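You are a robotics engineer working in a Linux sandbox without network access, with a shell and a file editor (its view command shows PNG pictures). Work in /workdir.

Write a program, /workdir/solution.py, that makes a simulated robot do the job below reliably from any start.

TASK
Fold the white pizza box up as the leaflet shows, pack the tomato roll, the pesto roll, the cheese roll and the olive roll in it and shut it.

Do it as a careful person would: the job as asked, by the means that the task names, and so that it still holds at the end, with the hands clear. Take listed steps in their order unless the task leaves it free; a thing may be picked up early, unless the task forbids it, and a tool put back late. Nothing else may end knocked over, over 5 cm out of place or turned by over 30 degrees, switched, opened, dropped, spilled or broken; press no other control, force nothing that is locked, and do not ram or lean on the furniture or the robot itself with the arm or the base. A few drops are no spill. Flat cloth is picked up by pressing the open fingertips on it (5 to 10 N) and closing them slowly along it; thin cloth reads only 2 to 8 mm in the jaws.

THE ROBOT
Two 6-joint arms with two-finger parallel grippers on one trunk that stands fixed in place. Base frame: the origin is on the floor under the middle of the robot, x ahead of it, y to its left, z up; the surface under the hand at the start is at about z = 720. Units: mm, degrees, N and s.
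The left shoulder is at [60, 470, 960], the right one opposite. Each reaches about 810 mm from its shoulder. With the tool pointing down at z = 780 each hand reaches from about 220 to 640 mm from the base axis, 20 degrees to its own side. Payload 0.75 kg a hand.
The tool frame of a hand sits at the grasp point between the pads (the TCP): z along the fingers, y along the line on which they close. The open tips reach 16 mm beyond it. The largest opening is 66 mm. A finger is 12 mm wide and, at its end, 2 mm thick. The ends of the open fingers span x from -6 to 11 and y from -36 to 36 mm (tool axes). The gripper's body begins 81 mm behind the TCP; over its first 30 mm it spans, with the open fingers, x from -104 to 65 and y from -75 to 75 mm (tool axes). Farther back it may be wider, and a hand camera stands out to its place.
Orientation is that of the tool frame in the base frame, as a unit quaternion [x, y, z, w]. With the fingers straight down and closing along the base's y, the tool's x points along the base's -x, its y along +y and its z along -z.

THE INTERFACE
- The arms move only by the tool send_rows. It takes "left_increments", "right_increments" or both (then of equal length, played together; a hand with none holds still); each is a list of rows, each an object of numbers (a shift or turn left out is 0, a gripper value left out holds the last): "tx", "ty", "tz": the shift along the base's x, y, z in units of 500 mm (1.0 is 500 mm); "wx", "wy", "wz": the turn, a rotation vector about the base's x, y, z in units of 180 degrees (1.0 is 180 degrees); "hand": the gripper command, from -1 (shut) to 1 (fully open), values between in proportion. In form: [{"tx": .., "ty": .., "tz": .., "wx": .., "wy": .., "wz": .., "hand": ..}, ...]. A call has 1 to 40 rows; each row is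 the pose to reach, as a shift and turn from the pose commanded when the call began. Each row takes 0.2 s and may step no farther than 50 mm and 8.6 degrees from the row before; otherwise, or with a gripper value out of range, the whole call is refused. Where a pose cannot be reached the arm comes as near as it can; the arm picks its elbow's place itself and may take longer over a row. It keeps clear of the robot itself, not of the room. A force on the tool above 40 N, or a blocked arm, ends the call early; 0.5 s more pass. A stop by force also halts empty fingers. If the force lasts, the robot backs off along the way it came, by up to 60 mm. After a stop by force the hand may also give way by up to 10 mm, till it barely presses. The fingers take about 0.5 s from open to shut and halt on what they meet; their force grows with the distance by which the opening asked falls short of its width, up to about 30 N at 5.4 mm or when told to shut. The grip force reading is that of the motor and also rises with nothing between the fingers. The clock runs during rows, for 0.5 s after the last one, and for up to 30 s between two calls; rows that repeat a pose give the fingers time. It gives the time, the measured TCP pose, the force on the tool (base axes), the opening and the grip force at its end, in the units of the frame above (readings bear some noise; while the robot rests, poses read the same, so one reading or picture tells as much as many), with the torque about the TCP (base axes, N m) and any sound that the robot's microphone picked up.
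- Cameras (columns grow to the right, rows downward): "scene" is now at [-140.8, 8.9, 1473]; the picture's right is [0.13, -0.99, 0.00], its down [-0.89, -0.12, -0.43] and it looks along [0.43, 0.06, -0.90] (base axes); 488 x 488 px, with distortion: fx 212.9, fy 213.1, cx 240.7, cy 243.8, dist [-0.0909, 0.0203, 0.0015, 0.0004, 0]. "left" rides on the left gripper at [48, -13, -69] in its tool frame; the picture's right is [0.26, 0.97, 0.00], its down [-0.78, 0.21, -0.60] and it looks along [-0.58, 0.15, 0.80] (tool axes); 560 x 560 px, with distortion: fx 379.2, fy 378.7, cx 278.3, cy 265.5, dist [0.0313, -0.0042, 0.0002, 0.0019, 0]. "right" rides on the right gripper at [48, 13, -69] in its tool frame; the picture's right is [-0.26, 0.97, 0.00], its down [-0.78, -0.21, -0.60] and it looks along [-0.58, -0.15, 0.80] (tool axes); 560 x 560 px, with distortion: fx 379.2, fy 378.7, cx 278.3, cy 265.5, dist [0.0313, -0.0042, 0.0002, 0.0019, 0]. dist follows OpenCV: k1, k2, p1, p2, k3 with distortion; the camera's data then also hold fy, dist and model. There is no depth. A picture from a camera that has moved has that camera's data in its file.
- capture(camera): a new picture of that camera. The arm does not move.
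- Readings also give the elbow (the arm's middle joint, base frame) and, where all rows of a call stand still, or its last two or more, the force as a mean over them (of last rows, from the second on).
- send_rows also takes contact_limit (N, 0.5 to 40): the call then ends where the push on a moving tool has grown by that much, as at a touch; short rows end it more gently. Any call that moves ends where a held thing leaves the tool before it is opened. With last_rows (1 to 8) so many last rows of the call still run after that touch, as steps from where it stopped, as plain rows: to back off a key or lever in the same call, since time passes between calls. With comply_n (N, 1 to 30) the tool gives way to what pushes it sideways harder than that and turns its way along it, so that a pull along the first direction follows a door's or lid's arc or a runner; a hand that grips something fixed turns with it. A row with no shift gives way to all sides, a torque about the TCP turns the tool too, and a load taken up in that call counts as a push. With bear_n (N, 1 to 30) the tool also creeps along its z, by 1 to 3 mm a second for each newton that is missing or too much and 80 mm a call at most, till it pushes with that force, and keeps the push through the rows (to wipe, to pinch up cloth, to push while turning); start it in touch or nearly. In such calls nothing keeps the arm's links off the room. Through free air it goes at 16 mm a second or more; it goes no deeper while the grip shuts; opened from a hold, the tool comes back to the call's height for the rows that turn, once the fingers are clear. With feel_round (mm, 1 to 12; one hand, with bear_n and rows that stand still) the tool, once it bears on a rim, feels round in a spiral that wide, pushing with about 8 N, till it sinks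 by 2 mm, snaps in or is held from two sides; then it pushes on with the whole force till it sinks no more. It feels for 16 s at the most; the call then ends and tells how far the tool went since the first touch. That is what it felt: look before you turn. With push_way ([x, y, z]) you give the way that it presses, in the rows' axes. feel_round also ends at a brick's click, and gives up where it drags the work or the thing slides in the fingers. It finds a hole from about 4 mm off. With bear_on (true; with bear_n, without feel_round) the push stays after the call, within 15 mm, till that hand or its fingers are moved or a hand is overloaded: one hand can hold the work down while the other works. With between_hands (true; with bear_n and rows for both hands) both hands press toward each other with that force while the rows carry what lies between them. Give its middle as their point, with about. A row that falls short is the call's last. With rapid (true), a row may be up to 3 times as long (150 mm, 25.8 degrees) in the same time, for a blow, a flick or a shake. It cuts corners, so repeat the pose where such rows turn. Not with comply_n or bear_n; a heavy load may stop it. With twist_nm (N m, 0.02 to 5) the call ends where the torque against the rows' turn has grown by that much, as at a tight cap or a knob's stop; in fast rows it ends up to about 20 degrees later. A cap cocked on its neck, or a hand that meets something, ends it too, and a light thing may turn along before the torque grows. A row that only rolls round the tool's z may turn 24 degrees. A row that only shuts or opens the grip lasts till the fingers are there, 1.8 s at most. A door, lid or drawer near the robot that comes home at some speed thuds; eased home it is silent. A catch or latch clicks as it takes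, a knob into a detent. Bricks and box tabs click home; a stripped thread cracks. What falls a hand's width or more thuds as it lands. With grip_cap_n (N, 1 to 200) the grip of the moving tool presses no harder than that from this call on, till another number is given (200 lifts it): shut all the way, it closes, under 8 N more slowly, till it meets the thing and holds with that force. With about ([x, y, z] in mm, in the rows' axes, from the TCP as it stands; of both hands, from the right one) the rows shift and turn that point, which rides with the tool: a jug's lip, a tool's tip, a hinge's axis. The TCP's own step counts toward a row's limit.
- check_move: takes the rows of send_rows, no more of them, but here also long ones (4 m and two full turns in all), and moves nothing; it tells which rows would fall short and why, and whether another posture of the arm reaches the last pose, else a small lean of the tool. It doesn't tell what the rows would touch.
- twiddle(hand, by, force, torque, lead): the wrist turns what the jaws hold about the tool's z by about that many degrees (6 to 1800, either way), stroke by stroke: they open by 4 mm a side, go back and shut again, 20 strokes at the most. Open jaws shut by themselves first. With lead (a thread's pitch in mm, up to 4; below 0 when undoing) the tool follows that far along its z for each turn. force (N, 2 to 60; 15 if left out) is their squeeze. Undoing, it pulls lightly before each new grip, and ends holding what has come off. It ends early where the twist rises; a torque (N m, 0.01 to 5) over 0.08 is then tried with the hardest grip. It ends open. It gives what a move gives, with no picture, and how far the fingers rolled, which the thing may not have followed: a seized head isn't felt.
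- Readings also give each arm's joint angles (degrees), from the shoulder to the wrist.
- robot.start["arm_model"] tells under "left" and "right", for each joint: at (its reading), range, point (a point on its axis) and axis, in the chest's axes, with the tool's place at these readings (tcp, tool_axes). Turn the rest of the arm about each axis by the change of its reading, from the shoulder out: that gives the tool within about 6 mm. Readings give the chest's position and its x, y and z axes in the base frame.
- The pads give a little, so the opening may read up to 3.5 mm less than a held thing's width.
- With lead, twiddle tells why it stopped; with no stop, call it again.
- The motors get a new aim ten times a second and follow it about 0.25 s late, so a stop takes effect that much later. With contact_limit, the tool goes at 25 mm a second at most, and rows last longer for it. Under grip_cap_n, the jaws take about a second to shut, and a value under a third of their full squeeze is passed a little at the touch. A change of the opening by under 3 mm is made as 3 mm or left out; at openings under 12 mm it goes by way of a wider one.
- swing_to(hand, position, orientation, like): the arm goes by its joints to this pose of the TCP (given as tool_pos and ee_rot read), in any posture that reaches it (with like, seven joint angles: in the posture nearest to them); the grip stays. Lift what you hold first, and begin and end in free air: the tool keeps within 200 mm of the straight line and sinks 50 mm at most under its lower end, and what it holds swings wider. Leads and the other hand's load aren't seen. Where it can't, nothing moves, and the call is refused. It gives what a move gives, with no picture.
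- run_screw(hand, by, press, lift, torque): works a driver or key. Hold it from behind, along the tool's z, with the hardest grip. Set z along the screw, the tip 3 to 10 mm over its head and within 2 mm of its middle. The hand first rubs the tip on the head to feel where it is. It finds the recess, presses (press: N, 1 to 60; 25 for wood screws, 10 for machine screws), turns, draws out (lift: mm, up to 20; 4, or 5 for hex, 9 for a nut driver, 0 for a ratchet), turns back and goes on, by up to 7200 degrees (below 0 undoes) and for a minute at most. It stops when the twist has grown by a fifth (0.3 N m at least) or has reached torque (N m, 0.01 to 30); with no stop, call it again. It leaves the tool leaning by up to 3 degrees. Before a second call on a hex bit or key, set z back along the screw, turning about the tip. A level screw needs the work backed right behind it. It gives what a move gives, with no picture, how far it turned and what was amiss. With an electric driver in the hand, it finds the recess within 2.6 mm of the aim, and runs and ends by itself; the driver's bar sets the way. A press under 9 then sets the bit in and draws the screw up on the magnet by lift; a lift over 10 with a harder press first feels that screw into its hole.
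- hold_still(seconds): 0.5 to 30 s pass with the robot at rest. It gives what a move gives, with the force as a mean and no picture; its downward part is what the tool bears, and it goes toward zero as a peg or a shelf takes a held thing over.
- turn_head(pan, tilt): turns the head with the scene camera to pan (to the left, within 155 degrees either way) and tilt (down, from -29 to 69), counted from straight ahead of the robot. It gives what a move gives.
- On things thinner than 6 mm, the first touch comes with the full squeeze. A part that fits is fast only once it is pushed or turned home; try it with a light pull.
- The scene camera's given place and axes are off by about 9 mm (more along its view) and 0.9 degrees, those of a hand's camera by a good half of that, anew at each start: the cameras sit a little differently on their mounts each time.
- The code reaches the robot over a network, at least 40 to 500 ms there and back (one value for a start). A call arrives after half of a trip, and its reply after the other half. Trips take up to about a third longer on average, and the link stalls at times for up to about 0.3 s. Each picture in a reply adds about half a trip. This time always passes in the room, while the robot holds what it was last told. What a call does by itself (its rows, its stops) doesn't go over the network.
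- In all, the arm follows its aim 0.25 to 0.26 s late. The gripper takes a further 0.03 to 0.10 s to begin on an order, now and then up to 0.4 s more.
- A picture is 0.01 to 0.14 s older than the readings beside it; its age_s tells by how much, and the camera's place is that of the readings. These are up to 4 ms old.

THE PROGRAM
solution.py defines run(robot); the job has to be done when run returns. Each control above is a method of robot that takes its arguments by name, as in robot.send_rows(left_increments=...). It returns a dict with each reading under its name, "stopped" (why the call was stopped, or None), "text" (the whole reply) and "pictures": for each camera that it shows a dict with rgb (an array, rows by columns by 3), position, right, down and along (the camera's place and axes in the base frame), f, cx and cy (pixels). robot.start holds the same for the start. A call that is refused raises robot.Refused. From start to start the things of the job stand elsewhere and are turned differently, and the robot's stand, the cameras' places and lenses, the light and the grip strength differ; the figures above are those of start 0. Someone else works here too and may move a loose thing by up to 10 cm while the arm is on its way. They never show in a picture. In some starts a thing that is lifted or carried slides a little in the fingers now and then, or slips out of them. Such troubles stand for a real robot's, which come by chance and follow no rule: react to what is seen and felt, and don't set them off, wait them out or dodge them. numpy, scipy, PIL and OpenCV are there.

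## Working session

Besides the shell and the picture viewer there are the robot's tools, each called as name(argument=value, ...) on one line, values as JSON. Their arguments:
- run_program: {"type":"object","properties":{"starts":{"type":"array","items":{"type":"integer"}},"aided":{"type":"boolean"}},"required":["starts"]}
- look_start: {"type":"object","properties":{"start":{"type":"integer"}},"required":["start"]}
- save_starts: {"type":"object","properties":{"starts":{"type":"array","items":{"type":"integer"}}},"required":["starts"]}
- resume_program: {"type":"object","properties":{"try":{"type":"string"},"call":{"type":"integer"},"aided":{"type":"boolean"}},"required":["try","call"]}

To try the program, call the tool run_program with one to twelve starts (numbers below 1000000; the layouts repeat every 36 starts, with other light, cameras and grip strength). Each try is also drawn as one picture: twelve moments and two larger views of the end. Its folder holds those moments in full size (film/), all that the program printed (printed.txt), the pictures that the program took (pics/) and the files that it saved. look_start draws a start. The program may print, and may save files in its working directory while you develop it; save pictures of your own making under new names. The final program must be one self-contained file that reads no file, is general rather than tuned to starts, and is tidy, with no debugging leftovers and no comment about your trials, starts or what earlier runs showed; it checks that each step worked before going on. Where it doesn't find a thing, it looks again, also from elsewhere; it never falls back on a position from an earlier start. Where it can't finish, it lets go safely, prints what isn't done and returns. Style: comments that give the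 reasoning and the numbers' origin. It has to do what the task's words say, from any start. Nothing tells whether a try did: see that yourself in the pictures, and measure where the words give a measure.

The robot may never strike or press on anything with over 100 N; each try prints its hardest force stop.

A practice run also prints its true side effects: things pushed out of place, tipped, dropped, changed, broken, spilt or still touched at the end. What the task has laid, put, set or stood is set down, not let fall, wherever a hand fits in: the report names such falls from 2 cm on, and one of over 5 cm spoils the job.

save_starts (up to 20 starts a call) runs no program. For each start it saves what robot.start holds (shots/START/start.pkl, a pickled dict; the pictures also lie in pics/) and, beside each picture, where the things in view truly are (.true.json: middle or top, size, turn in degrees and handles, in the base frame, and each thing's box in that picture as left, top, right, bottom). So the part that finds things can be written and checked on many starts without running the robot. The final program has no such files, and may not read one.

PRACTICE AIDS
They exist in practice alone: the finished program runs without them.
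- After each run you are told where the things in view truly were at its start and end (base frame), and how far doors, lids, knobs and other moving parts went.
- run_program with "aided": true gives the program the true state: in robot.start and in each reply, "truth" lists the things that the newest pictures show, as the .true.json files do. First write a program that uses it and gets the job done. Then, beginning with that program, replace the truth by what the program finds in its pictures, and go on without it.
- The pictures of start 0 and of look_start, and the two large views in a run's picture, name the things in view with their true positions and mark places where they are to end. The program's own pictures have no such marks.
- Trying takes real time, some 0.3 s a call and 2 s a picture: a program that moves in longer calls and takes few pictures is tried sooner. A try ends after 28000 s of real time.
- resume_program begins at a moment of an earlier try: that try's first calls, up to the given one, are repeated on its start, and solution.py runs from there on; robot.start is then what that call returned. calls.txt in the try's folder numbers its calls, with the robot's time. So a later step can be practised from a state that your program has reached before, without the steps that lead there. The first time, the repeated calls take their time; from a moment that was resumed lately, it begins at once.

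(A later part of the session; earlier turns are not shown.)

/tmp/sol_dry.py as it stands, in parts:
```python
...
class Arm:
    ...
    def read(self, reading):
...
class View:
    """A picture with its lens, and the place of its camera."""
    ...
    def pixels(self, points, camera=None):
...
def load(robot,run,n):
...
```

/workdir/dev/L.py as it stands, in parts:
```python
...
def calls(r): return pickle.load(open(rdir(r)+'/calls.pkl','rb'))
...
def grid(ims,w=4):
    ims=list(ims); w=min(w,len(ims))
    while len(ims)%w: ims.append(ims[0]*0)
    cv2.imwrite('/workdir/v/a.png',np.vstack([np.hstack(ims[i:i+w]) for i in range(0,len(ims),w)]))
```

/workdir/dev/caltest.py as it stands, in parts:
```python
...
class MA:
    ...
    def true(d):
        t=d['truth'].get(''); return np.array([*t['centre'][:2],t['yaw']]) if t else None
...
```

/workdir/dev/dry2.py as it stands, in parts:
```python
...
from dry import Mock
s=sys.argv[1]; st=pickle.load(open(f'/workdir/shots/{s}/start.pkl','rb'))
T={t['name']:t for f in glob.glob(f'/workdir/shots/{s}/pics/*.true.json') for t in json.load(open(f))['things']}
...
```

```bash
cd /workdir && cat src/a_arm.py
```

```text
"""Fold the pizza box as its leaflet shows, pack the four rolls and shut the lid.

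The flat blank is the yardstick: its outline calibrates both arms and their cameras. From then
on a hinged model of the box is fitted to the hand cameras' pictures before and after each fold.
The left hand does most of the folding while the right one holds the card, which slides at less
than a newton. Units are mm, degrees, N and s. A pose is (position, 3x3 axes) in the base frame.
"""
import re
from contextlib import suppress
from functools import cache
from itertools import islice, product

import cv2
import numpy as np
from scipy.ndimage import map_coordinates
from scipy.optimize import least_squares
from scipy.spatial.transform import Rotation


class GiveUp(Exception):
    """A step cannot be done."""


class Astray(Exception):
    """A thing is not where it was last seen, so the move has to be planned anew."""


# ---------------------------------------------------------------------------------- geometry

TABLE = 720.0
UP = np.array([0, 0, 1.0])
DOWN = np.diag([-1.0, 1.0, -1.0])  # the tool's axes with the fingers down, closing along y
NO_PUSH = np.zeros(3)


def ray(angle):
    return np.array([np.cos(np.radians(angle)), np.sin(np.radians(angle))])


def rx(angle):
    c, s = ray(angle)
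    return np.array([[1, 0, 0], [0, c, -s], [0, s, c]])


def ry(angle):
    c, s = ray(angle)
    return np.array([[c, 0, s], [0, 1, 0], [-s, 0, c]])


def rz(angle):
    c, s = ray(angle)
    return np.array([[c, -s, 0], [s, c, 0], [0, 0, 1]])


def turn(vector):
    return Rotation.from_rotvec(np.asarray(vector, float), degrees=True).as_matrix()


def rotvec(axes):
    return Rotation.from_matrix(axes).as_rotvec(degrees=True)


def bearing(vector):
    return np.degrees(np.arctan2(vector[1], vector[0]))


def place(spot, points):
    """Points of a thing that lies on the table at spot = (x, y, yaw), in the base frame."""
    return np.asarray(points, float) @ rz(spot[2]).T + [spot[0], spot[1], TABLE]


def moved(pose, shift):
    return pose[0] + shift, pose[1]


def line(start, end, mm, degrees):
    """Poses on the straight way after start, at most so far apart."""
    shift, spin = end[0] - start[0], rotvec(end[1] @ start[1].T)
    n = int(max(np.linalg.norm(shift) / mm, np.linalg.norm(spin) / degrees) + 0.999) or 1
    return [(start[0] + shift * i / n, turn(spin * i / n) @ start[1]) for i in range(1, n + 1)]


def span(first, last, step):
    """Evenly spaced values after first, up to last."""
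    return np.linspace(first, last, int(abs(last - first) / step) + 2)[1:]


# -------------------------------------------------------------------------------- kinematics

# From robot.start["arm_model"]: link lengths, and the upper arm's built-in kink. The right
# arm's turning joints count the other way round than the left one's.
SHOULDER = {'left': np.array([60, 470, 960.0]), 'right': np.array([60, -470, 960.0])}
SENSE = {'left': -1, 'right': 1}
UPPER_ARM, KINK, FOREARM, HAND = 305.94, 11.31, 300.0, 200.0
TIP = np.array([4.3, 0, 16.0])  # between the fingers' ends, in the tool's axes
WIDE = 66.0  # the largest opening

# Balls (x, y, z, radius in the tool's axes) round the gripper's body, camera and fingers.
BALLS = np.array([(0, 55, -96, 25), (0, -55, -96, 25), (0, 20, -96, 30), (0, -20, -96, 30),
                  (-80, 0, -100, 28), (-45, 0, -115, 28), (45, 0, -80, 25), (4, 30, 0, 10),
                  (4, -30, 0, 10), (4, 38, -35, 20), (4, -38, -35, 20), (4, 42, -65, 25),
                  (4, -42, -65, 25), (0, 0, -140, 40), (0, 0, -200, 38)], float)
# Corners of the open fingers, which thicken toward the hand, and of the body behind them.
OPEN_HAND = np.array([[4.3 + x * (6 + 0.07 * d), y * (33 + 0.26 * d * outer), 16 - d]
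                      for d, x, y, outer in product(range(0, 80, 8), (1, -1), (1, -1), (0, 1))]
                     + [[x, y, -81] for x, y in product((-30, 30), range(-75, 76, 25))] + [[-104, 0, -81], [65, 0, -60]])
PLATFORM_X, PLATFORM_Z = 185, 833  # the front upper edge of the plate that the arms stand on


def links(side, q):
    """The tool's pose, and each joint's axis and a point on it."""
    sense, shoulder = SENSE[side], SHOULDER[side]
    waist = rz(sense * q[0])
    elbow = shoulder + waist @ ry(q[1] + KINK) @ [0, 0, UPPER_ARM]
    forearm = waist @ ry(q[1] + q[2])
    wrist = elbow + forearm[:, 2] * FOREARM
    rolled = forearm @ rz(sense * q[3])
    tool = rolled @ ry(q[4]) @ rz(sense * q[5])
    axes = np.array([sense * UP, waist[:, 1], waist[:, 1], sense * forearm[:, 2], rolled[:, 1],
                     sense * tool[:, 2]])
    points = np.array([shoulder, shoulder, elbow, wrist, wrist, wrist])
    return wrist + tool[:, 2] * HAND, tool, axes, points


def forward(side, q):
    return links(side, q)[:2]


def inverse(side, pose, near=None):
    """Joint angles for a pose, with the wrist nearest to near; None if it is too far away."""
    sense, wrist = SENSE[side], pose[0] - pose[1][:, 2] * HAND - SHOULDER[side]
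    cosine = (wrist @ wrist - UPPER_ARM ** 2 - FOREARM ** 2) / (2 * UPPER_ARM * FOREARM)
    if abs(cosine) > 1:
        return None
    waist, bend = bearing(wrist), np.degrees(np.arccos(cosine))
    tilt = bearing([wrist[2], np.hypot(*wrist[:2])]) - bearing([UPPER_ARM, 0] + FOREARM * ray(bend))
    m = (rz(waist) @ ry(tilt + bend)).T @ pose[1]
    pitch = np.degrees(np.arccos(np.clip(m[2, 2], -1, 1)))
    ways = np.array([[sense * waist, tilt - KINK, bend + KINK, sense * bearing(k * m[:2, 2]),
                      k * pitch, sense * bearing([-k * m[2, 0], k * m[2, 1]])] for k in (1, -1)])
    if near is None:
        return ways[0]
    ways[:, 3::2] = near[3::2] + (ways[:, 3::2] - near[3::2] + 180) % 360 - 180
    return ways[abs(ways - near).sum(1).argmin()]


def jacobian(side, q):
    """Metres and radians of the tool for a radian of each joint."""
    position, _, axes, points = links(side, q)
    return np.vstack([np.cross(axes, position - points).T / 1000, axes.T])


def gravity(side, q):
    """The links' weight as a torque at each joint, in N m."""
    _, tool, axes, points = links(side, q)
    shoulder, elbow, wrist = points[1:4]
    # Kilograms, centre, and how many joints carry it; the masses are fitted to the arm's sag.
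    masses = [(0.95, shoulder + 0.68 * (elbow - shoulder), 2),
              (0.4, elbow + 0.35 * (wrist - elbow), 3), (0.35, elbow + 0.8 * (wrist - elbow), 4),
              (0.1, wrist + tool @ [0, 0, 45], 5), (0.65, wrist + tool @ [-8, 0, 115], 6)]
    torque = np.zeros(6)
    for mass, centre, n in masses:
        arm = (centre - points[:n]) / 1000
        torque[:n] += 9.81 * mass * (arm[:, 0] * axes[:n, 1] - arm[:, 1] * axes[:n, 0])
    return torque


def balls(side, q):
    """Centres and radii of the balls round the hand and the forearm."""
    position, tool, _, points = links(side, q)
    forearm = points[3] + np.outer([0.2, 0.4, 0.6, 0.8, 1], points[2] - points[3])
    return np.vstack([position + BALLS[:, :3] @ tool.T, forearm]), np.r_[BALLS[:, 3], [35] * 5]


def at(point, axes, opening=0.0):
    """The pose that puts the fingers' ends on a point.

    With an opening it is the end of the finger on the tool's +y side; below 0, the other one.
    """
    return np.asarray(point, float) - axes @ (TIP + [0, opening / 2, 0]), axes


def leaning(point, heading, lean):
    """The pose in which both fingers, 12 mm wide, stand on a level face and point outward by lean."""
    return at(point + 6 * ray(lean)[1] * UP, rz(heading) @ ry(-lean) @ DOWN)


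# -------------------------------------------------------------------------------------- arms

# How each joint falls short of its command, fitted to commands and readings: degrees per N m
# of the links' weight, degrees lost to friction (fixed, and per N m), and degrees per N m that
# the command has to lie beyond a contact to press on it.
SAG = np.array([0, 0.187, 0.131, 0.93, 0.69, 0])
FRICTION = np.array([0.2, 0.56, 0.42, 0.12, 0.2, 0.15])
LOAD_FRICTION = np.array([0, 0.08, 0.026, 0, 0, 0])
GIVE = np.array([0.3, 0.22, 0.25, 1.5, 1.5, 1.5])
HALT_DOUBT = np.diag([6, 6, 6, 0.8, 0.8, 0.8]) ** 2  # what friction hides of the commanded pose


class Arm:
    """One soft arm: where it truly is, and what to command so that it gets somewhere."""

    def __init__(self, side, reading):
        self.side, self.other = side, None
        self.errors = np.zeros(12)  # joint offsets; shift and turn of the camera on its mount
        self.friction = np.ones(6)  # this arm's friction, as a share of the usual
        self.doubt = np.eye(12) * 0.25 ** 2  # covariance of the commanded pose and the friction
        self.opening, self.push = WIDE, NO_PUSH
        self.read(reading)
        self.halt()
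        centre, axes = camera_of(reading['pictures'][side])
        position, tool = forward(side, self.q)
        self.mount = tool.T @ (centre - position), tool.T @ axes  # of its camera

    def read(self, reading):
        side = self.side
        q = np.delete(reading[side + '_joint angles'], 2)
        # The position is read more finely than the angles, so it polishes the first three.
        j = np.radians(1000) * jacobian(side, q)[:3, :3]
        miss = reading[side + '_tool_pos'] - forward(side, q)[0]
        q[:3] += np.linalg.solve(j.T @ j + np.eye(3), j.T @ miss)
        self.q, self.gap = q, reading[side + '_opening']

    def joints(self):
        return self.q + self.errors[:6]

    def pose(self):
        return forward(self.side, self.joints())

    def heading(self, point):
        return bearing(point - SHOULDER[self.side])

    def tip(self, sense=0):
        """The end of the finger on the tool's +y (1) or -y (-1) side, or the point between."""
        position, axes = self.pose()
        return position + axes @ (TIP + [0, sense * self.gap / 2, 0])

    def at_work(self):
        return self.tip()[2] < TABLE + 65  # the box's walls are 53 mm high

    def above(self, pose, height):
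        """A higher pose, from which shoulder and elbow both turn downward to reach this one.

        Friction then holds both back the same way, and the fingers land where they should.
        """
        q = inverse(self.side, pose)
        if q is None:
            return pose
        _, _, axes, points = links(self.side, q)
        way = np.cross(axes[1], 2 * points[3] - points[1] - points[2])
        return moved(pose, way * height / way[2])

    def halt(self):
        """After a stop the robot counts its rows from where the arm is."""
        self.commanded = forward(self.side, self.q - SAG * gravity(self.side, self.q))
        self.aim, self.goal, self.lead = self.q.copy(), self.pose(), np.zeros(6)
        self.doubt[:6] = self.doubt[:, :6] = 0
        self.doubt[:6, :6] = HALT_DOUBT

    def command(self, pose, push):
        """The pose to ask for, so that the tool comes to this one and presses with push."""
        q = inverse(self.side, pose, self.aim + self.errors[:6])
        if q is None:
            raise GiveUp(f'the {self.side} hand cannot reach {pose[0].round()}')
        q = q - self.errors[:6]
        load = gravity(self.side, q)
        # Friction holds each joint back against the way that it last went.
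        self.lead = np.clip(self.lead + (q - self.aim) / 0.06, -1, 1)
        self.aim = q
        if push[2] < -5:
            self.lead[1] = 1
        rub = self.lead * self.friction * (FRICTION + LOAD_FRICTION * abs(load))
        press = GIVE * (jacobian(self.side, q)[:3].T @ push)
        return forward(self.side, q - SAG * load + rub + press)

    def learn(self, before):
        """A Kalman step on the commanded pose and the friction, after a move through free air."""
        load, asked = gravity(self.side, self.q), inverse(self.side, self.commanded, self.q)
        sliding = (abs(self.lead) > 0.99) & ((self.q - before) * self.lead > 0.7)
        if asked is None or abs(self.q[4]) < 12 or not sliding.any():
            return
        j = jacobian(self.side, self.q)
        j = np.vstack([np.radians(1000) * j[:3], self.commanded[1].T @ j[3:]])
        rub = self.lead * (FRICTION + LOAD_FRICTION * abs(load))
        h = np.c_[np.linalg.inv(j), -np.diag(rub)][sliding]
        miss = (self.q - asked - SAG * load + rub * self.friction)[sliding]
        noise = np.array([0.2, 0.2, 0.2, 0.5, 0.35, 0.5])[sliding]
        spread = h @ self.doubt @ h.T + np.diag(noise ** 2)
        if miss @ np.linalg.solve(spread, miss) > 40:
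            # It has met something, or was stopped unannounced between calls; the next move tells.
            self.doubt[:6, :6] += HALT_DOUBT
            return
        gain = self.doubt @ h.T @ np.linalg.inv(spread)
        step = gain @ miss
        self.doubt += np.diag(np.repeat([0.15, 0.02, 0.005, 0.005], 3) ** 2) - gain @ h @ self.doubt
        self.commanded = self.commanded[0] + step[:3], self.commanded[1] @ turn(step[3:6])
        self.friction = self.friction + step[6:]

    def apart(self, q):
        """The distance that the arm would keep from the other one."""
        mine, radii = balls(self.side, q)
        theirs, their_radii = balls(self.other.side, self.other.joints())
        return (np.linalg.norm(mine[:, None] - theirs, axis=2) - radii[:, None] - their_radii).min()

    def room(self, q):
        """The same, or that from the platform if it is less."""
        centres, radii = balls(self.side, q)
        plate = np.hypot(*np.maximum(centres[:, ::2] - [PLATFORM_X, PLATFORM_Z], 0).T) - radii - 16
        return min(self.apart(q), plate.min())

    def strain(self, poses, margin=0):
        """How awkward a run of poses is; infinite if out of reach, or within margin of the other arm."""
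        q, worst = None, 0
        for pose in poses:
            q = inverse(self.side, pose, q)
            # A few degrees inside the joints' ranges, and short of a stretched elbow.
            if q is None or q[1] > 66 or q[2] < 32 or q[4] > 121 or q[4] < -100:
                return np.inf
            room, rolls = self.room(q), abs(q[3::2])
            if room < 0 or rolls.max() > 168 or room < margin and self.apart(q) < margin:
                return np.inf
            worst = max(worst, 2 * max(0, 25 - room) + max(0, 50 - q[2]) + max(0, 30 - abs(q[4]))
                        + np.maximum(rolls - 90, 0).sum() / 5)
        return worst

    def choose(self, options, poses_of, cost=lambda option: 0):
        """The way of doing a move that is least awkward and costs least."""
        options = list(options)
        marks = [self.strain(poses_of(option)) + cost(option) for option in options]
        if min(marks) == np.inf:
            raise GiveUp(f'the {self.side} hand cannot reach {poses_of(options[0])[0][0].round()}')
        return options[int(np.argmin(marks))]


class Rig:
    """Both arms. A waypoint is (pose, opening, push)."""

    def __init__(self, robot):
        self.robot, self.clicks = robot, 0
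        self.left, self.right = self.arms = Arm('left', robot.start), Arm('right', robot.start)
        self.left.other, self.right.other = self.right, self.left

    def take_in(self, reply):
        for arm in self.arms:
            arm.read(reply)
        self.clicks += sum(heard.count('click') for heard in re.findall('heard:.*', reply['text']))

    def send(self, paths, **options):
        """Play {arm: waypoints}; gives the reply and, if cut short, the waypoint it was at."""
        orders = {arm: [(arm.command(pose, push), opening) for pose, opening, push in path]
                  for arm, path in paths.items()}
        last = {arm: arm.commanded for arm in paths}
        rows, waypoint_of_row = {arm: [] for arm in paths}, []
        for i in range(len(next(iter(paths.values())))):
            # A row may step 50 mm and 8.6 degrees.
            n = max(len(line(last[arm], orders[arm][i][0], 48, 8.3)) for arm in paths)
            waypoint_of_row += [i] * n
            for arm in paths:
                (position, axes), opening = orders[arm][i]
                shift, spin = position - last[arm][0], rotvec(axes @ last[arm][1].T)
                rows[arm] += [(last[arm][0] + shift * k / n, turn(spin * k / n) @ last[arm][1], opening)
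                              for k in range(1, n + 1)]
                last[arm] = position, axes
        done = 0
        while done < len(waypoint_of_row):
            steps = {arm: np.array([[*(position - arm.commanded[0]) / 500,
                                     *rotvec(axes @ arm.commanded[1].T) / 180, 2 * opening / WIDE - 1]
                                    for position, axes, opening in rows[arm][done:done + 40]])
                     for arm in paths}
            # A call ends before its turn comes near half a circle, where the rotation vector jumps.
            n = min(np.r_[np.linalg.norm(s[:, 3:6], axis=1) > 0.94, True].argmax() for s in steps.values())
            keys = ('tx', 'ty', 'tz', 'wx', 'wy', 'wz', 'hand')
            reply = self.robot.send_rows(**options, **{
                arm.side + '_increments': [dict(zip(keys, row)) for row in steps[arm][:n].tolist()]
                for arm in paths})
            for arm in paths:
                arm.commanded = rows[arm][done + n - 1][:2]
            self.take_in(reply)
            if reply['stopped'] or 'approached as far' in reply['text']:
                for arm in self.arms if reply['stopped'] else paths:
                    arm.halt()
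                row = re.search(r'row (\d+)', reply['stopped'] or '')
                return reply, waypoint_of_row[done + min(n, int(row[1]) if row else n) - 1]
            done += n
        return reply, None

    def play(self, paths, free=False, carrying=False, **options):
        """Follow {arm: waypoints}; free says that the way leads through free air."""
        n = max(map(len, paths.values()))
        paths = {arm: path + path[-1:] * (n - len(path)) for arm, path in paths.items()}
        before = {arm: arm.q.copy() for arm in paths}
        # A stop also takes the push off the other hand, which then has to press again.
        holding = {arm: (arm.goal, arm.opening, arm.push) for arm in self.arms
                   if arm not in paths and arm.push.any()}
        for _ in range(12):
            for arm, path in paths.items():
                arm.goal, arm.opening, arm.push = path[-1]
            reply, reached = self.send(paths, **options)
            if reached is None:
                break
            free = False
            if carrying or 'held thing left' not in (reply['stopped'] or ''):
                for arm in paths:
                    arm.push = NO_PUSH
                if holding:
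                    self.play({arm: [waypoint] * 2 for arm, waypoint in holding.items()})
                break
            # Card that gives way between the fingers counts as lost too; the fold goes on.
            paths = {arm: path[reached:] for arm, path in paths.items()}
            n = len(next(iter(paths.values())))
            paths.update({arm: [waypoint] * n for arm, waypoint in holding.items()})
        if free:
            for arm in paths:
                arm.learn(before[arm])
        return reply

    def go(self, arm, *poses, opening=None, push=NO_PUSH, mm=15, degrees=7, rest=0, **options):
        """Straight lines through the poses, in rows of so many mm, then rest rows at the end."""
        opening, path = arm.opening if opening is None else opening, []
        for start, end in zip((arm.goal,) + poses, poses):
            path += [(pose, opening, np.array(push, float)) for pose in line(start, end, mm, degrees)]
        return self.play({arm: path + path[-1:] * rest}, **options)

    def trace(self, arm, waypoints, mm=6, degrees=5):
        """Straight lines through the waypoints, with the opening changing evenly on the way."""
        path, start, gap = [], arm.goal, arm.opening
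        for end, opening, push in waypoints:
            poses = line(start, end, mm, degrees)
            gaps = np.linspace(gap, opening, len(poses) + 1)[1:]
            path += [(pose, g, push) for pose, g in zip(poses, gaps)]
            start, gap = end, opening
        return self.play({arm: path})

    def grip(self, arm, opening, cap=200, rest=2, **options):
        return self.go(arm, arm.goal, opening=opening, rest=rest, grip_cap_n=cap, **options)

    def wait(self, seconds):
        self.take_in(self.robot.hold_still(seconds=seconds))

    def route(self, arm, pose, obstacles):
        """Joint angles along the lowest way to a pose that keeps clear of the obstacles' points."""
        def clearance(q):
            centres, radii = balls(arm.side, q)
            apart = np.linalg.norm(centres[:, None] - obstacles, axis=2).min(1)
            return min((np.minimum(apart, centres[:, 2] - TABLE) - radii).min(), arm.room(q))

        first, final = arm.aim + arm.errors[:6], inverse(arm.side, pose)
        if final is None:
            raise GiveUp(f'the {arm.side} hand cannot reach {pose[0].round()}')
        wanted, best = min(20, clearance(first), clearance(final)) - 3, (-np.inf, None)
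        for up_first, up_last in ((0, 0), (0, 80), (80, 0), (80, 80), (0, 160), (160, 0), (160, 160)):
            stops = [first, inverse(arm.side, moved(arm.goal, up_first * UP), first),
                     inverse(arm.side, moved(pose, up_last * UP), final), final]
            if any(q is None for q in stops):
                continue
            way = np.vstack([np.linspace(a, b, int(abs(b - a).max() / 1.5) + 2)[1:]
                             for a, b in zip(stops, stops[1:])])
            best = max(best, (min(map(clearance, way[::2])), way), key=lambda b: b[0])
            if best[0] >= wanted:
                break
        if best[1] is None:
            raise GiveUp(f'the {arm.side} arm is stretched too far')
        return best[1]

    def travel(self, arm, pose, obstacles, opening):
        path, last = [], arm.goal
        for q in self.route(arm, pose, obstacles):
            if len(line(last, forward(arm.side, q), 28, 6)) > 1:
                last = forward(arm.side, q)
                path.append((last, opening, NO_PUSH))
        return self.play({arm: path + [(pose, opening, NO_PUSH)] * 2}, free=True, grip_cap_n=200)
```

```bash
cd /workdir && cat > /tmp/q.py <<'E'
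exec(open('/workdir/dev/L.py').read())
C=calls('104:88')
last=None
for n,kind,fn,stack,reply,truth in C:
    if 'cheese roll' in truth:
        t=truth['cheese roll']
        p=np.array(t[1])
        if last is None or abs(p-last).max()>0.7:
            print(n,kind,fn,stack,t)
            if 'right_tool_pos' in reply: print('   R',reply['right_tool_pos'],reply['right_contact_force'],reply.get('stopped'))
        last=p
E
python3 /tmp/q.py | cut -c1-260 | tail -60
```

```text
1 send_rows send ['withdraw', 'park', 'move_to', 'travel', 'play', 'send'] (None, [453.0, -152.0, 742.0], -64.0)
   R [358.4, -216.1, 976.1] [1.2, 0.3, 0.6] None
52 send_rows send ['g', 'drag_board', 'drag', 'go', 'play', 'send'] (None, [387.0, -237.0, 742.0], -63.0)
   R [383.2, -324.8, 748.0] [20.0, 17.3, 12.8] None
53 send_rows send ['drag_board', 'drag', 'rise', 'go', 'play', 'send'] (None, [386.0, -238.0, 742.0], -64.0)
   R [383.6, -324.7, 817.0] [-2.1, -0.8, -10.1] None
371 send_rows send ['lock_front', 'g', 'roll_front', 'go', 'play', 'send'] (None, [387.0, -238.0, 740.0], -64.0)
   R [402.9, -148.6, 741.6] [-10.2, -6.3, 10.8] None
372 send_rows send ['lock_front', 'g', 'roll_front', 'trace', 'play', 'send'] (None, [386.0, -225.0, 740.0], -63.0)
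   R [397.2, -41.2, 791.8] [-10.5, -12.3, 7.8] None
557 send_rows send ['g', 'move_roll', 'grip', 'go', 'play', 'send'] (None, [384.0, -223.0, 740.0], -63.0)
   R [385.6, -228.6, 749.9] [-2.8, -1.8, 5.5] None
558 send_rows send ['pack', 'g', 'move_roll', 'go', 'play', 'send'] (None, [387.0, -220.0, 797.0], -63.0)
   R [388.5, -226.0, 806.3] [-3.1, -1.0, -10.8] None
559 send_rows send ['pack', 'g', 'move_roll', 'go', 'play', 'send'] (None, [457.0, -16.0, 798.0], -52.0)
   R [459.8, -22.6, 806.6] [-19.9, -22.1, 1.1] None
560 send_rows send ['pack', 'g', 'move_roll', 'go', 'play', 'send'] (None, [456.0, -16.0, 746.0], -51.0)
   R [459.0, -22.7, 755.0] [5.6, 5.0, 4.6] None
561 send_rows send ['pack', 'g', 'move_roll', 'go', 'play', 'send'] (None, [457.0, -14.0, 734.0], -51.0)
   R [459.9, -20.9, 743.5] [-20.1, -22.1, 4.8] None
562 send_rows send ['g', 'move_roll', 'grip', 'go', 'play', 'send'] (None, [456.0, -14.0, 731.0], -51.0)
   R [459.7, -21.1, 743.0] [3.0, 3.1, 1.6] None
596 send_rows send ['shut', 'g', 'close_lid', 'trace', 'play', 'send'] (None, [457.0, -14.0, 731.0], -51.0)
   R [419.5, -84.1, 788.1] [6.5, 5.0, 14.6] None
599 send_rows send ['shut', 'g', 'close_lid', 'lower', 'play', 'send'] (None, [457.0, -16.0, 731.0], -52.0)
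   R [419.5, -128.0, 813.5] [12.4, 9.6, -9.5] None
600 send_rows send ['shut', 'g', 'close_lid', 'lower', 'play', 'send'] (None, [457.0, -18.0, 731.0], -51.0)
   R [419.5, -128.1, 813.5] [12.9, 8.3, -9.7] None
604 send_rows send ['shut', 'g', 'close_lid', 'go', 'play', 'send'] (None, [457.0, -17.0, 731.0], -51.0)
   R [421.9, -82.3, 820.0] [-12.2, -11.9, 5.8] None
638 send_rows send ['g', 'drag_box', 'drag', 'go', 'play', 'send'] (None, [456.0, 30.0, 732.0], -52.0)
   R [335.3, -471.0, 1020.9] [12.2, 0.3, 2.2] None
639 send_rows send ['drag_box', 'drag', 'rise', 'go', 'play', 'send'] (None, [456.0, 31.0, 731.0], -52.0)
   R [335.3, -471.0, 1020.9] [11.3, 0.3, 1.8] None
```

```bash
cd /workdir && cat > /tmp/q.py <<'E'
import json,glob,numpy as np
for s in range(36):
    fs=glob.glob(f'shots/{s}/pics/*scene*.true.json')+glob.glob(f'shots/{s}/*scene*.true.json')
    if not fs: print(s,'none'); continue
    d=json.load(open(fs[0]))
    if s==0: print(json.dumps(d)[:1500])
    things=d if isinstance(d,list) else d.get('things',d)
    out=[]
    for t in things:
        n=t.get('name')
        if 'roll' in n and 'board' not in n: continue
        if any(k in n for k in('side','ear','wall','lid','wing','flap','tab')): continue
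        p=t.get('middle') or t.get('top') or t.get('centre')
        out.append(f"{n[:14]}{[round(x) for x in p[:2]]}{[round(x) for x in t.get('size',[])][:2]}{t.get('turn','')}")
    print(s,' '.join(out))
E
python3 /tmp/q.py | cut -c1-1500
```

```text
{"time_s": 0.0, "things": [{"name": "white pizza box", "centre": [465.0, 350.0, 721.0], "size": [198.0, 188.0, 3.0], "yaw": 6.0, "tilt": 0, "foot_top_z": [720.0, 723.0], "box": [161, 172, 209, 207]}, {"name": "tomato roll", "centre": [543.0, -3.0, 742.0], "size": [53.0, 53.0, 20.0], "yaw": -38.0, "tilt": 0, "foot_top_z": [732.0, 752.0], "box": [260, 175, 272, 186]}, {"name": "white pizza box inside", "top": [465.0, 351.0, 723.0], "size": [171.0, 151.0], "yaw": 6.0}, {"name": "pesto roll", "centre": [472.0, 52.0, 742.0], "size": [53.0, 53.0, 20.0], "yaw": 42.0, "tilt": 0, "foot_top_z": [732.0, 752.0], "box": [245, 186, 257, 196]}, {"name": "cheese roll", "centre": [484.0, -79.0, 742.0], "size": [53.0, 53.0, 20.0], "yaw": 122.0, "tilt": 0, "foot_top_z": [732.0, 752.0], "box": [275, 187, 288, 198]}, {"name": "olive roll", "centre": [413.0, -23.0, 742.0], "size": [53.0, 53.0, 20.0], "yaw": -158.0, "tilt": 0, "foot_top_z": [732.0, 752.0], "box": [262, 197, 274, 209]}, {"name": "white pizza box back wall", "centre": [453.0, 469.0, 721.0], "moves": "turns", "axis": [0.99, 0.1, 0.0], "pivot": [456.0, 443.0, 721.0], "now": -0.0, "shut_open": [90.0, 0.0], "box": [150, 171, 170, 206]}, {"name": "white pizza box left side", "centre": [341.0, 337.0, 721.0], "moves": "turns", "axis": [-0.1, 0.99, 0.0], "pivot": [367.0, 340.0, 721.0], "now": 0.0, "shut_open": [90.0, 0.0], "box": [160, 205, 203, 217]}, {"name": "white pizza box left back ear", "centre": [329.0, 456.0, 721.0], "handles": [[33
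0 white pizza bo[465, 350][198, 188]
1 white pizza bo[388, 190][198, 188] serving board[385, -211][190, 200]
2 white pizza bo[366, 168][198, 188] serving board[335, -227][190, 200] teal gym short[659, -324][]
3 white pizza bo[356, 199][198, 188] serving board[330, -276][190, 200] teal gym short[659, -324][]
4 white pizza bo[400, 264][198, 188] serving board[450, -78][190, 200]
5 white pizza bo[475, 231][198, 188] serving board[497, -135][190, 200]
6 white pizza bo[422, 221][198, 188] serving board[311, -137][190, 200]
7 white pizza bo[449, 289][198, 188] serving board[458, -140][190, 200]
8 white pizza bo[421, 351][198, 188] serving board[461, -86][190, 200]
9 white pizza bo[447, 220][198, 188] serving board[365, -170][190, 200] teal gym short[709, -274][]
10 white pizza bo[367, 192][198, 188] serving board[406, -142][190, 200]
11 white pizza bo[351, 229][198, 188] serving board[419, -140][190, 200]
12 white pizza bo[446, 328][198, 188] serving board[459, -30][190, 200]
13 white pizza bo[471, 300][198, 188] serving board[351, -64][190, 200]
14 white pizza bo[457, 262][198, 188] serving board[454, -134][190, 200]
15 white pizza bo[415, 216][198, 188] serving board[402, -136][190, 200]
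16 white pizza bo[413, 190][198, 188] serving board[452, -218][190, 200]
17 white pizza bo[451, 351][198, 188] serving board[463, -124][190, 200]
18 white pizza bo[471, 305][198, 188]
19 white pizza bo[538, 346][198, 188] serving board[497, -51][190, 200]
20 white pizza bo[503, 340][198, 188] serving board[464, -56][190, 200]
21 white pizza bo[533, 305][198, 188] serving board[475, -17][190, 200]
22 white pizza bo[455, 323][198, 188] serving board[399, -76][190, 200]
23 white pizza bo[414, 229][198, 188] serving board[401, -164][190, 200]
24 white pizza bo[424, 176][198, 188] serving board[448, -173][190, 200] teal gym short[709, -224][]
25 white pizza bo[400, 237][198, 188] serving board[472, -101][190, 200]
26 white pizza bo[510, 374][198, 188] serving board[473, 1][190, 200]
27 white pizza bo[410, 193][198, 188] serving board[385, -122][190, 200]
28 white pizza bo[397, 267][198, 188] serving board[427, -135][190, 200]
29 white pizza bo[485, 336][198, 188] serving board[511, -103][190, 200]
30 white pizza bo[443, 258][198, 188]
31 white pizza bo[459, 252][198, 188] serving board[435, -170][190, 200]
32 white pizza bo[468, 300][198, 188] serving board[387, -101][190, 200]
33 white pizza bo[450, 226][198, 188] serving board[487, -163][190, 200]
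34 white pizza bo[529, 293][198, 188] serving board[513, -91][190, 200]
35 white pizza bo[417, 109][198, 188] serving board[348, -243][190, 200]
```

```bash
cd /workdir && cat src/b_see.py | sed -n 1,400p
```

```text
# ----------------------------------------------------------------------------------- the box

CARD = 3.0  # its thickness; the creases turn about the middle of it


def mirrored(half):
    return half + [(-u, v) for u, v in half[::-1]]


def panel_table():
    """name: (parent, a point of its crease, the way out from the crease, convex outline).

    All in the flat blank's own axes, as measured in close pictures of it: from the middle of
    the floor, v towards the lid and u to the right of that, which is away from the robot.
    """
    def strip(parent, half_width, crease, end):
        outline = mirrored([(half_width, crease), (half_width, end)])
        return parent, (0, crease), 90 * np.sign(end), outline

    panels = {'floor': (None, (0, 0), 0, mirrored([(99, -94), (99, 94)])),
              'front wall': strip('floor', 100, -94, -145.1),
              'wall top': strip('front wall', 95.5, -145.1, -152),
              'inner wall': strip('wall top', 95.5, -152, -201.5),
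              'back wall': strip('floor', 99, 94, 145),
              'lid': strip('back wall', 94.3, 145, 323),
              'lid flap': ('lid', (0, 323), 90, mirrored([(88, 323), (79, 364.5)]))}
    side = [(99, -91), (150.2, -91), (150.2, 91), (99, 91)]
    ear = [(102.2, 90.7), (148.2, 90.7), (148.2, 129), (140, 150), (102.2, 150)]
    wing = [(94.3, 149.5), (105, 152.5), (120, 166.5), (137, 194), (137, 298), (94.3, 315)]
    for name, s in (('far', 1), ('near', -1)):
        panels[name + ' side'] = 'floor', (s * 99, 0), 90 - s * 90, np.array(side) * [s, 1]
        panels[name + ' wing'] = 'lid', (s * 94.3, 285), 90 - s * 90, np.array(wing) * [s, 1]
        for end, e in (('front', -1), ('back', 1)):
            outline = np.array(ear) * [s, e]
            panels[f'{name} {end} ear'] = name + ' side', (s * 127, e * 90.7), e * 90, outline
    return panels


class Panel:
    """One stiff piece of the card, with points along its rim and all over it."""

    def __init__(self, parent, crease, way_out, outline):
        self.parent, self.crease, self.way_out = parent, np.array([*crease, 0.0]), way_out
        corners = np.array(outline, float)
        ends = np.roll(corners, -1, 0)
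        lengths = np.linalg.norm(ends - corners, axis=1)
        normals = (ends - corners)[:, ::-1] * [1, -1] / lengths[:, None]
        self.normals = normals * np.sign(((corners - corners.mean(0)) * normals).sum(1))[:, None]
        self.limits = (corners * self.normals).sum(1)
        rim = [[*(a + (b - a) * t), 0, *normal, 0]
               for a, b, normal, length in zip(corners, ends, self.normals, lengths) if length > 8
               for t in np.linspace(3 / length, 1 - 3 / length, max(2, int(length / 5)))]
        self.rim, self.outward = np.hsplit(np.array(rim), 2)
        self.width = ((corners - crease) @ ray(way_out)).max()
        low, high = corners.min(0), corners.max(0)
        grid = np.mgrid[low[0]:high[0]:22, low[1]:high[1]:22, 0:1].reshape(3, -1).T
        self.inside = grid[self.holds(grid)]

    def holds(self, points, margin=0.0):
        return (points[:, :2] @ self.normals.T <= self.limits + margin).all(1)


PANELS = {name: Panel(*shape) for name, shape in panel_table().items()}
for piece in PANELS.values():
    piece.cut = ~np.any([other.holds(piece.rim + piece.outward, 0.1) for other in PANELS.values()], 0)


class Box:
    """The box's spot (x, y, yaw) and the angles of its creases, 0 when flat."""

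    def __init__(self, spot, angles=()):
        self.spot = np.array(spot, float)
        self.angles = {**dict.fromkeys(PANELS, 0.0), **dict(angles)}

    def but(self, spot=None, angles=()):
        return Box(self.spot if spot is None else spot, {**self.angles, **dict(angles)})

    def frames(self):
        """name: (shift, axes) that take the flat blank's points to where that panel is now."""
        frames = {None: (place(self.spot, [0, 0, CARD / 2]), rz(self.spot[2]))}
        for name, panel in PANELS.items():
            shift, axes = frames[panel.parent]
            if self.angles[name]:
                folded = axes @ rz(panel.way_out) @ ry(-self.angles[name]) @ rz(-panel.way_out)
                shift, axes = shift + (axes - folded) @ panel.crease, folded
            frames[name] = shift, axes
        return frames

    def crease(self, name):
        """A point of a crease, and axes there: x out along the unfolded flap, z out of its inside."""
        panel = PANELS[name]
        shift, axes = self.frames()[panel.parent]
        return shift + axes @ panel.crease, axes @ rz(panel.way_out)

    def cloud(self, every=3):
        """Points all over the card, with every so many of those along the rims."""
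        frames = self.frames()
        return np.vstack([frames[name][0] + np.vstack([panel.rim[::every], panel.inside]) @ frames[name][1].T
                          for name, panel in PANELS.items()])

    def edges(self, eye):
        """The rim points that, seen from eye, have white card on one side only.

        Gives for each its panel's number and, on the flat blank, the point, the way to the dark
        side and the way along the rim.
        """
        frames, found = self.frames(), []
        for k, (name, panel) in enumerate(PANELS.items()):
            shift, axes = frames[name]
            local_eye = axes.T @ (eye - shift)
            sight = local_eye - panel.rim
            sight /= np.linalg.norm(sight, axis=1)[:, None]
            face, along = np.sign(local_eye[2]) * UP, np.cross(panel.outward, UP)
            # Rims that no crease joins to another panel show their brown cut, if they face the eye.
            brown = panel.cut & ((sight * panel.outward).sum(1) > 0.4)
            # An upright outer face may get its light from the table alone, and then looks like wood.
            white = (local_eye[2] > 0 or axes[2, 2] < -0.5) & (brown | (abs(sight[:, 2]) > 0.08))
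            same = np.ones((len(sight), 1))
            found += [np.c_[k * same, panel.rim + face * CARD / 2, panel.outward - np.outer(brown, face),
                            along, panel.outward, brown, 0 * same][white],
                      np.c_[k * same, panel.rim - face * CARD / 2, face * same,
                            along, -face * same, brown, same][brown]]
        found = np.vstack(found)
        owner, (flat, dark, along, off) = found[:, 0].astype(int), np.hsplit(found[:, 1:13], 4)
        brown, rear = found[:, 13:].T > 0
        beside, hidden, backed = self.points(owner, flat + 2 * off), False, False
        for k, (name, panel) in enumerate(PANELS.items()):
            shift, axes = frames[name]
            local_eye, sight = axes.T @ (eye - shift), (beside - eye) @ axes
            depth = -local_eye[2] / np.where(sight[:, 2] == 0, 1e-9, sight[:, 2])
            hit = (owner != k) & (depth > 0) & panel.holds(local_eye + sight * depth[:, None], 1.5)
            hidden, backed = hidden | hit & (depth < 1), backed | hit
        # A cut's rear rim shows only against white card, a face's rim only against its cut or wood.
        seen = ~hidden & np.where(rear, backed, brown | ~backed)
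        return owner[seen], flat[seen], dark[seen], along[seen]

    def points(self, owner, flat):
        frames = self.frames()
        shifts, axes = (np.array([frames[name][k] for name in PANELS]) for k in (0, 1))
        return shifts[owner] + np.einsum('nij,nj->ni', axes[owner], flat)


def outer_face(end, lengths, angles):
    """(v, z) on the card's outside, so far along each panel before (-1) or behind (1) the floor."""
    total = np.cumsum(angles)
    v, z = [94, CARD / 2] + ray(total) @ lengths + CARD / 2 * ray(total[-1] - 90)
    return np.array([end * v, z])


def carried_by(name):
    """The numbers of a panel and of those that hang on it."""
    family = {name}
    for other, panel in PANELS.items():
        if panel.parent in family:
            family.add(other)
    return [k for k, other in enumerate(PANELS) if other in family]


# ------------------------------------------------------------------------------------ seeing

def camera_of(picture):
    u, _, v = np.linalg.svd(np.array([picture['right'], picture['down'], picture['along']]).T)
    return np.array(picture['position'], float), u @ v


class View:
    """A picture with its lens, and the place of its camera."""

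    def __init__(self, picture, arm=None):
        self.rgb = picture['rgb'].astype(np.float32)
        self.lens = [picture[key] for key in ('f', 'fy', 'cx', 'cy')] + list(picture['dist'][:4])
        self.told = self.camera = camera_of(picture)
        if arm:
            self.side, self.q = arm.side, arm.q.copy()
            self.camera = self.corrected(arm.errors)
        smooth = cv2.GaussianBlur(self.rgb, (0, 0), 0.8)
        red, green, blue = np.moveaxis(smooth, 2, 0)
        # The robot is the only large black thing over the table.
        dark = (smooth.max(2) < 0.36 * np.percentile(smooth.max(2), 90)).astype(np.uint8)
        size = 11 if arm else 3
        dark = cv2.morphologyEx(dark, cv2.MORPH_OPEN, np.ones((size, size)))
        self.open = cv2.dilate(dark, np.ones((size + 2, size + 2))) == 0
        # Wood and the card's brown cut have about half as much blue as red, whatever the shade;
        # the board has three fifths as much green as red, the table four fifths.
        self.white = (blue - 0.5 * red) / 100
        self.reddish = (red - green) / (red + 20) / 0.2
        self.bright = np.log(green + 20)

    def corrected(self, errors):
        """The hand camera's place, given the errors of its arm."""
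        (read, read_axes), (true, axes) = forward(self.side, self.q), forward(self.side, self.q + errors[:6])
        return (true + axes @ (read_axes.T @ (self.told[0] - read) + errors[6:9]),
                axes @ turn(errors[9:]) @ read_axes.T @ self.told[1])

    def pixels(self, points, camera=None):
        centre, axes = camera or self.camera
        fx, fy, cx, cy, k1, k2, p1, p2 = self.lens
        x, y, z = np.moveaxis((points - centre) @ axes, -1, 0)
        x, y = x / np.maximum(z, 5), y / np.maximum(z, 5)
        r = np.minimum(x * x + y * y, 3)  # beyond the picture's corners the lens model fails
        radial = 1 + k1 * r + k2 * r * r
        return np.stack([fx * (x * radial + 2 * p1 * x * y + p2 * (r + 2 * x * x)) + cx,
                         fy * (y * radial + 2 * p2 * x * y + p1 * (r + 2 * y * y)) + cy], -1)

    def sample(self, image, pixels):
        """The image at the nearest pixels; 0 outside it."""
        padded = np.pad(image, [(1, 1)] * 2 + [(0, 0)] * (image.ndim - 2))
        index = np.clip(pixels + 1.5, 0, len(padded) - 1).astype(int)
        return padded[index[..., 1], index[..., 0]]

    def normals(self, points, outward, along):
        """Pixels of edge points, and the edge's outward normal in the picture."""
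        pixels = self.pixels(points)
        across = (self.pixels(points + along) - pixels)[:, ::-1] * [1, -1]
        across *= np.sign((across * (self.pixels(points + outward) - pixels)).sum(1))[:, None]
        return pixels, across / (np.linalg.norm(across, axis=1)[:, None] + 1e-9)

    def slopes(self, image, blur):
        """The way in which the image falls; every clear edge counts the same, as about 1."""
        smooth = cv2.GaussianBlur(image, (0, 0), blur)
        slopes = -np.dstack(np.gradient(smooth)[::-1]) * blur * 2.5 / 0.35
        slopes /= np.maximum(1, np.linalg.norm(slopes, axis=2))[..., None]
        return slopes * self.open[..., None]

    def search(self, image, edges, spot, reach, turns, step):
        """Slide and turn a thing's edges (points, outward, along) to where the image falls off."""
        middle, best = place(spot, [0, 0, 0]), (-np.inf, spot)
        pixel = np.linalg.norm(middle - self.camera[0]) / self.lens[0]
        slopes = self.slopes(image, max(1.2, 0.65 * step / pixel))
        shifts = np.mgrid[-reach:reach + 1:step, -reach:reach + 1:step, 0:1].reshape(3, -1).T
        points, outward, along = (e[::len(e) // 150 + 1] for e in edges)
        for angle in turns:
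            axes = rz(angle)
            turned = middle + (points - middle) @ axes.T
            normals = self.normals(turned, outward @ axes.T, along @ axes.T)[1]
            score = (self.sample(slopes, self.pixels(turned + shifts[:, None])) * normals).sum(2).mean(1)
            best = max(best, (score.max(), spot + [*shifts[score.argmax(), :2], angle]), key=lambda b: b[0])
        return best

    def align(self, box):
        """Turn the camera, by up to 13 degrees, to where the box's outline fits the picture best."""
        centre, axes = self.camera
        points, outward, along = (e[::len(e) // 150 + 1] for e in self.box_edges(box))
        turns = turn(np.mgrid[-13:13.1, -13:13.1, -10:10.1:2.5].reshape(3, -1).T)
        pixels = self.pixels((points - centre) @ axes @ turns, (0, np.eye(3)))
        normals = self.normals(points, outward, along)[1]
        score = (self.sample(self.slopes(self.white, 5), pixels) * normals).sum((1, 2))
        self.camera = centre, axes @ turns[score.argmax()]

    def nearest_edges(self, image, pixels, normals, reach):
        """Where the image falls most steeply near each pixel, along its normal, and if it does."""
        steps = np.arange(-reach - 1, reach + 1.1, 0.5)
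        probes = pixels[:, None] + normals[:, None] * steps[:, None]
        values = map_coordinates(image, [probes[..., 1], probes[..., 0]], order=1, mode='nearest')
        fall = (values[:, :-2] - values[:, 2:]) * self.sample(self.open, probes[:, 1:-1])
        k = (fall * np.exp(-0.5 * (steps[1:-1] / reach) ** 2))[:, 1:-1].argmax(1) + 1
        before, peak, after = (fall[np.arange(len(k)), k + i] for i in (-1, 0, 1))
        vertex = 0.5 * (before - after) / np.minimum(before - 2 * peak + after, -1e-6)
        return pixels + normals * (steps[1:-1][k] + 0.5 * np.clip(vertex, -1, 1))[:, None], peak > 0.06

    def box_edges(self, box, edges=None):
        """The box's visible edges in the base frame: points, outward and along."""
        owner, flat, outward, along = edges or box.edges(self.camera[0])
        points = box.points(owner, flat)
        return points, box.points(owner, flat + outward) - points, box.points(owner, flat + along) - points

    def scan(self, box, name):
        """The box with that angle of a crease at which its flap's edges show best."""
        slopes = self.slopes(self.white, 1)

        def score(trial):
            owner, *_ = edges = trial.edges(self.camera[0])
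            pixels, normals = self.normals(*self.box_edges(trial, edges))
            # Rims of two panels that fall on one edge of the picture have to share it.
            twice = ((np.linalg.norm(pixels[:, None] - pixels, axis=2) < 9) & (owner[:, None] != owner)
                     & (normals @ normals.T > 0.9)).any(1)
            # An edge that is in plain view and doesn't show counts against the angle, and so
            # does a difference from what is expected.
            falls = [(self.sample(slopes, pixels + k * normals) * normals).sum(1) for k in np.linspace(-3, 3, 5)]
            marks = np.max(falls, 0) - 0.3 * self.sample(self.open, pixels)
            return (marks / (1 + twice)).sum() - abs(trial.angles[name] - box.angles[name]) / 10

        return max((box.but(angles={name: angle}) for angle in range(-21, 97, 3)), key=score)

    def fit(self, box, creases=(), reaches=(9, 5, 3), doubt=40, slack=1):
        """Fit the box's spot, which may be off by doubt mm, and these creases to the nearest edges.

        The camera may be off by slack times 1.5 mm and 0.3 degrees. Gives the box, the edges
        found (points, pixels, normals), and for each panel how many were found and looked for.
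        """
        start, first_camera = box, self.camera
        # The other folded creases get a little play, lest their errors shift the spot.
        loose = [name for name, angle in box.angles.items() if name not in creases
                 and (angle or box.angles[PANELS[name].parent or name])]
        spread = np.r_[doubt, doubt, doubt / 3, slack * np.repeat([1.5, 0.3], 3),
                       [15] * len(creases), [2] * len(loose)]

        def guess(x):
            angles = {name: start.angles[name] + change for name, change in zip([*creases, *loose], x[9:])}
            return start.but(start.spot + x[:3], angles), (first_camera[0] + x[3:6], turn(x[6:9]) @ first_camera[1])

        def misses(x):
            trial, camera = guess(x)
            return ((self.pixels(trial.points(owner, flat), camera) - found) * normals).sum(1)

        x = np.zeros(len(spread))
        for reach in reaches:
            edges = box.edges(self.camera[0])
            pixels, normals = self.normals(*self.box_edges(box, edges))
            in_view = self.sample(self.open, pixels)
            found, good = self.nearest_edges(self.white, pixels, normals, reach)
            owner, flat, found, normals = (e[good & in_view] for e in (edges[0], edges[1], found, normals))
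            for _ in range(3):
                # Far misses are other edges. Neighbours err alike, so each counts as 2.5 px off.
                weight = 0.4 / np.sqrt(1 + (misses(x) / max(0.6, reach / 5)) ** 2)
                x = least_squares(lambda x: np.r_[weight * misses(x), x / spread], x, max_nfev=2).x
            box, self.camera = guess(x)
        close = abs(misses(x)) < 1.5
        counts = np.array([np.bincount(o, minlength=len(PANELS)) for o in (owner[close], edges[0][in_view])])
        self.camera = first_camera
        return box, (box.points(owner, flat)[close], found[close], normals[close]), counts

    def vagueness(self, box, creases):
        """How far off a fit to this view would leave the spot and the creases, in mm and degrees."""
        owner, flat, *_ = edges = box.edges(self.camera[0])
        pixels, normals = self.normals(*self.box_edges(box, edges))
        trials = ([box.but(box.spot + step) for step in np.eye(3)]
                  + [box.but(angles={name: box.angles[name] + 1}) for name in creases])
        # Raised flaps stand less surely than what lies on the table.
        weight = np.where(box.points(owner, flat)[:, 2] < TABLE + 8, 0.4, 0.2) * self.sample(self.open, pixels)
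        j = weight * [((self.pixels(trial.points(owner, flat)) - pixels) * normals).sum(1) for trial in trials]
        return np.sqrt(np.trace(np.linalg.inv(j @ j.T + 0.01 * np.eye(len(j)))))

    def locate(self, start, creases, reach):
        """The share of the box's edges that show, and the box, found within reach mm of start."""
        turns = np.linspace(-1, 1, 9 + reach // 10) * reach / 4
        spot = self.search(self.white, self.box_edges(start), start.spot, reach, turns, 4 + reach / 30)[1]
        box = self.fit(start.but(spot))[0]
        for name in creases:
            box = self.scan(box, name)
        box, _, (found, sought) = self.fit(box, creases)
        box = start.but(box.spot, {name: box.angles[name] for name in creases})
        for panels in map(carried_by, creases[:1]):
            if found[panels].sum() < max(5, 0.5 * sought[panels].sum()):
                return 0, box
        return found.sum() / max(66, sought.sum()), box

    def from_above(self, middle, reach, step):
        """Points of the level plane through middle, rows along x, and their colours."""
        grid = middle + np.moveaxis(np.mgrid[-reach:reach:step, -reach:reach:step, 0:1][..., 0], 0, 2)
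        pixels = self.pixels(grid).astype(np.float32)
        return grid, cv2.remap(self.rgb, pixels, None, cv2.INTER_LINEAR)
```

```bash
cd /workdir && cat src/c_food.py; cat > /tmp/q.py <<'E'
exec(open('/workdir/dev/L.py').read())
ims=[]
for s in range(36):
    st=pickle.load(open(f'shots/{s}/start.pkl','rb'))
    v=View(st['pictures']['scene'])
    xs=np.arange(800,100,-4.);ys=np.arange(100,-900,-4.)
    P=np.array([[x,y,720] for x in xs for y in ys])
    px=v.pixels(P).astype(np.float32).reshape(len(xs),len(ys),2)
    im=cv2.remap(st['pictures']['scene']['rgb'][...,::-1].astype(np.uint8).copy(),px[...,0],px[...,1],cv2.INTER_LINEAR)
    cv2.circle(im,(int((100+375)/4),int((800-400)/4)),int(138/4),(0,0,255),1)
    cv2.putText(im,str(s),(3,15),0,.5,(0,255,0),1)
    ims.append(im)
grid(ims,6)
E
python3 /tmp/q.py
```

```text
# ----------------------------------------------------------------------- the board and rolls

BOARD_HALF, BOARD_HEIGHT = 97.0, 12.0  # it measures 190 by 200
ROLL_RADIUS, ROLL_HEIGHT = 26.5, 20.0
ROLLS = ('tomato', 'pesto', 'cheese', 'olive')


def board_edges(spot):
    """Points along the board's rim, with the ways outward and along."""
    rim = np.array([[BOARD_HALF, t, BOARD_HEIGHT / 2, 1, 0, 0, 0, 1, 0] for t in range(-88, 89, 8)], float)
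    rim = np.vstack([(rim.reshape(-1, 3) @ rz(k).T).reshape(-1, 9) for k in range(0, 360, 90)])
    return place(spot, rim[:, :3]), rim[:, 3:6] @ rz(spot[2]).T, rim[:, 6:] @ rz(spot[2]).T


def find_board(view, near, reach):
    """How clearly the board shows, and its spot; it is so square that its yaw counts within 90 degrees."""
    # It is redder than the table. Whatever is less red than most of the picture counts as table.
    spot, image = np.array([*near[:2], 0.0]), 1.4 * np.clip(view.reddish, np.median(view.reddish[view.open]), 2.2)
    score, spot = view.search(image, board_edges(spot), spot, reach, range(-45, 45, 5), 6)
    return score, view.search(image, board_edges(spot), spot, 9, range(-4, 5), 3)[1]


def find_rolls(view, middle, reach, least=0.31):
    """The rolls whose tops are level with middle: (filling, the middle of the top).

    A spiral scores 0.4 to 0.7, less if it is partly hidden. Corners score up to 0.27, and
    round things such as folds of cloth up to 0.36.
    """
    grid, rgb = view.from_above(middle, reach, 1.0)
    # On a spiral all edges face its middle. Doubled angles make dark and light edges alike.
    smooth = cv2.GaussianBlur(np.log(rgb + 20), (0, 0), 0.8)
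    slope = np.gradient(smooth, axis=0) + 1j * np.gradient(smooth, axis=1)
    facing = (slope ** 2).sum(2) / ((abs(slope) ** 2).sum(2) + 0.04 ** 2)
    x, y = np.mgrid[-27:28, -27:28]
    radius = np.hypot(x, y)
    ring = (radius > 3) & (radius < ROLL_RADIUS)
    kernel = np.exp(2j * np.arctan2(y, x)) * ring / ring.sum()
    score = sum(cv2.filter2D(part(facing), -1, part(kernel), borderType=cv2.BORDER_CONSTANT)
                for part in (np.real, np.imag))
    rolls = []
    while score.max() > least:
        top = grid[np.unravel_index(score.argmax(), score.shape)]
        distance = np.linalg.norm(grid - top, axis=2)
        colours = rgb[distance < 19] + 1
        if np.percentile(colours[:, 0] / colours[:, 2], 80) > 1.1:  # dough has more red than blue
            rolls.append((filling(colours), top))
        score[distance < 45] = 0
    return sorted(rolls, key=lambda roll: ROLLS.index(roll[0]))


def filling(colours):
    """Which roll has these colours on its top: green, black, red or only yellow with the dough."""
    red, green, _ = colours.T
    if np.percentile(green / red, 85) > 1.08:
        return 'pesto'
    if np.percentile(red, 15) < 0.55 * np.percentile(red, 90):
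        return 'olive'
    return 'tomato' if np.percentile(green / red, 15) < 0.55 else 'cheese'
```

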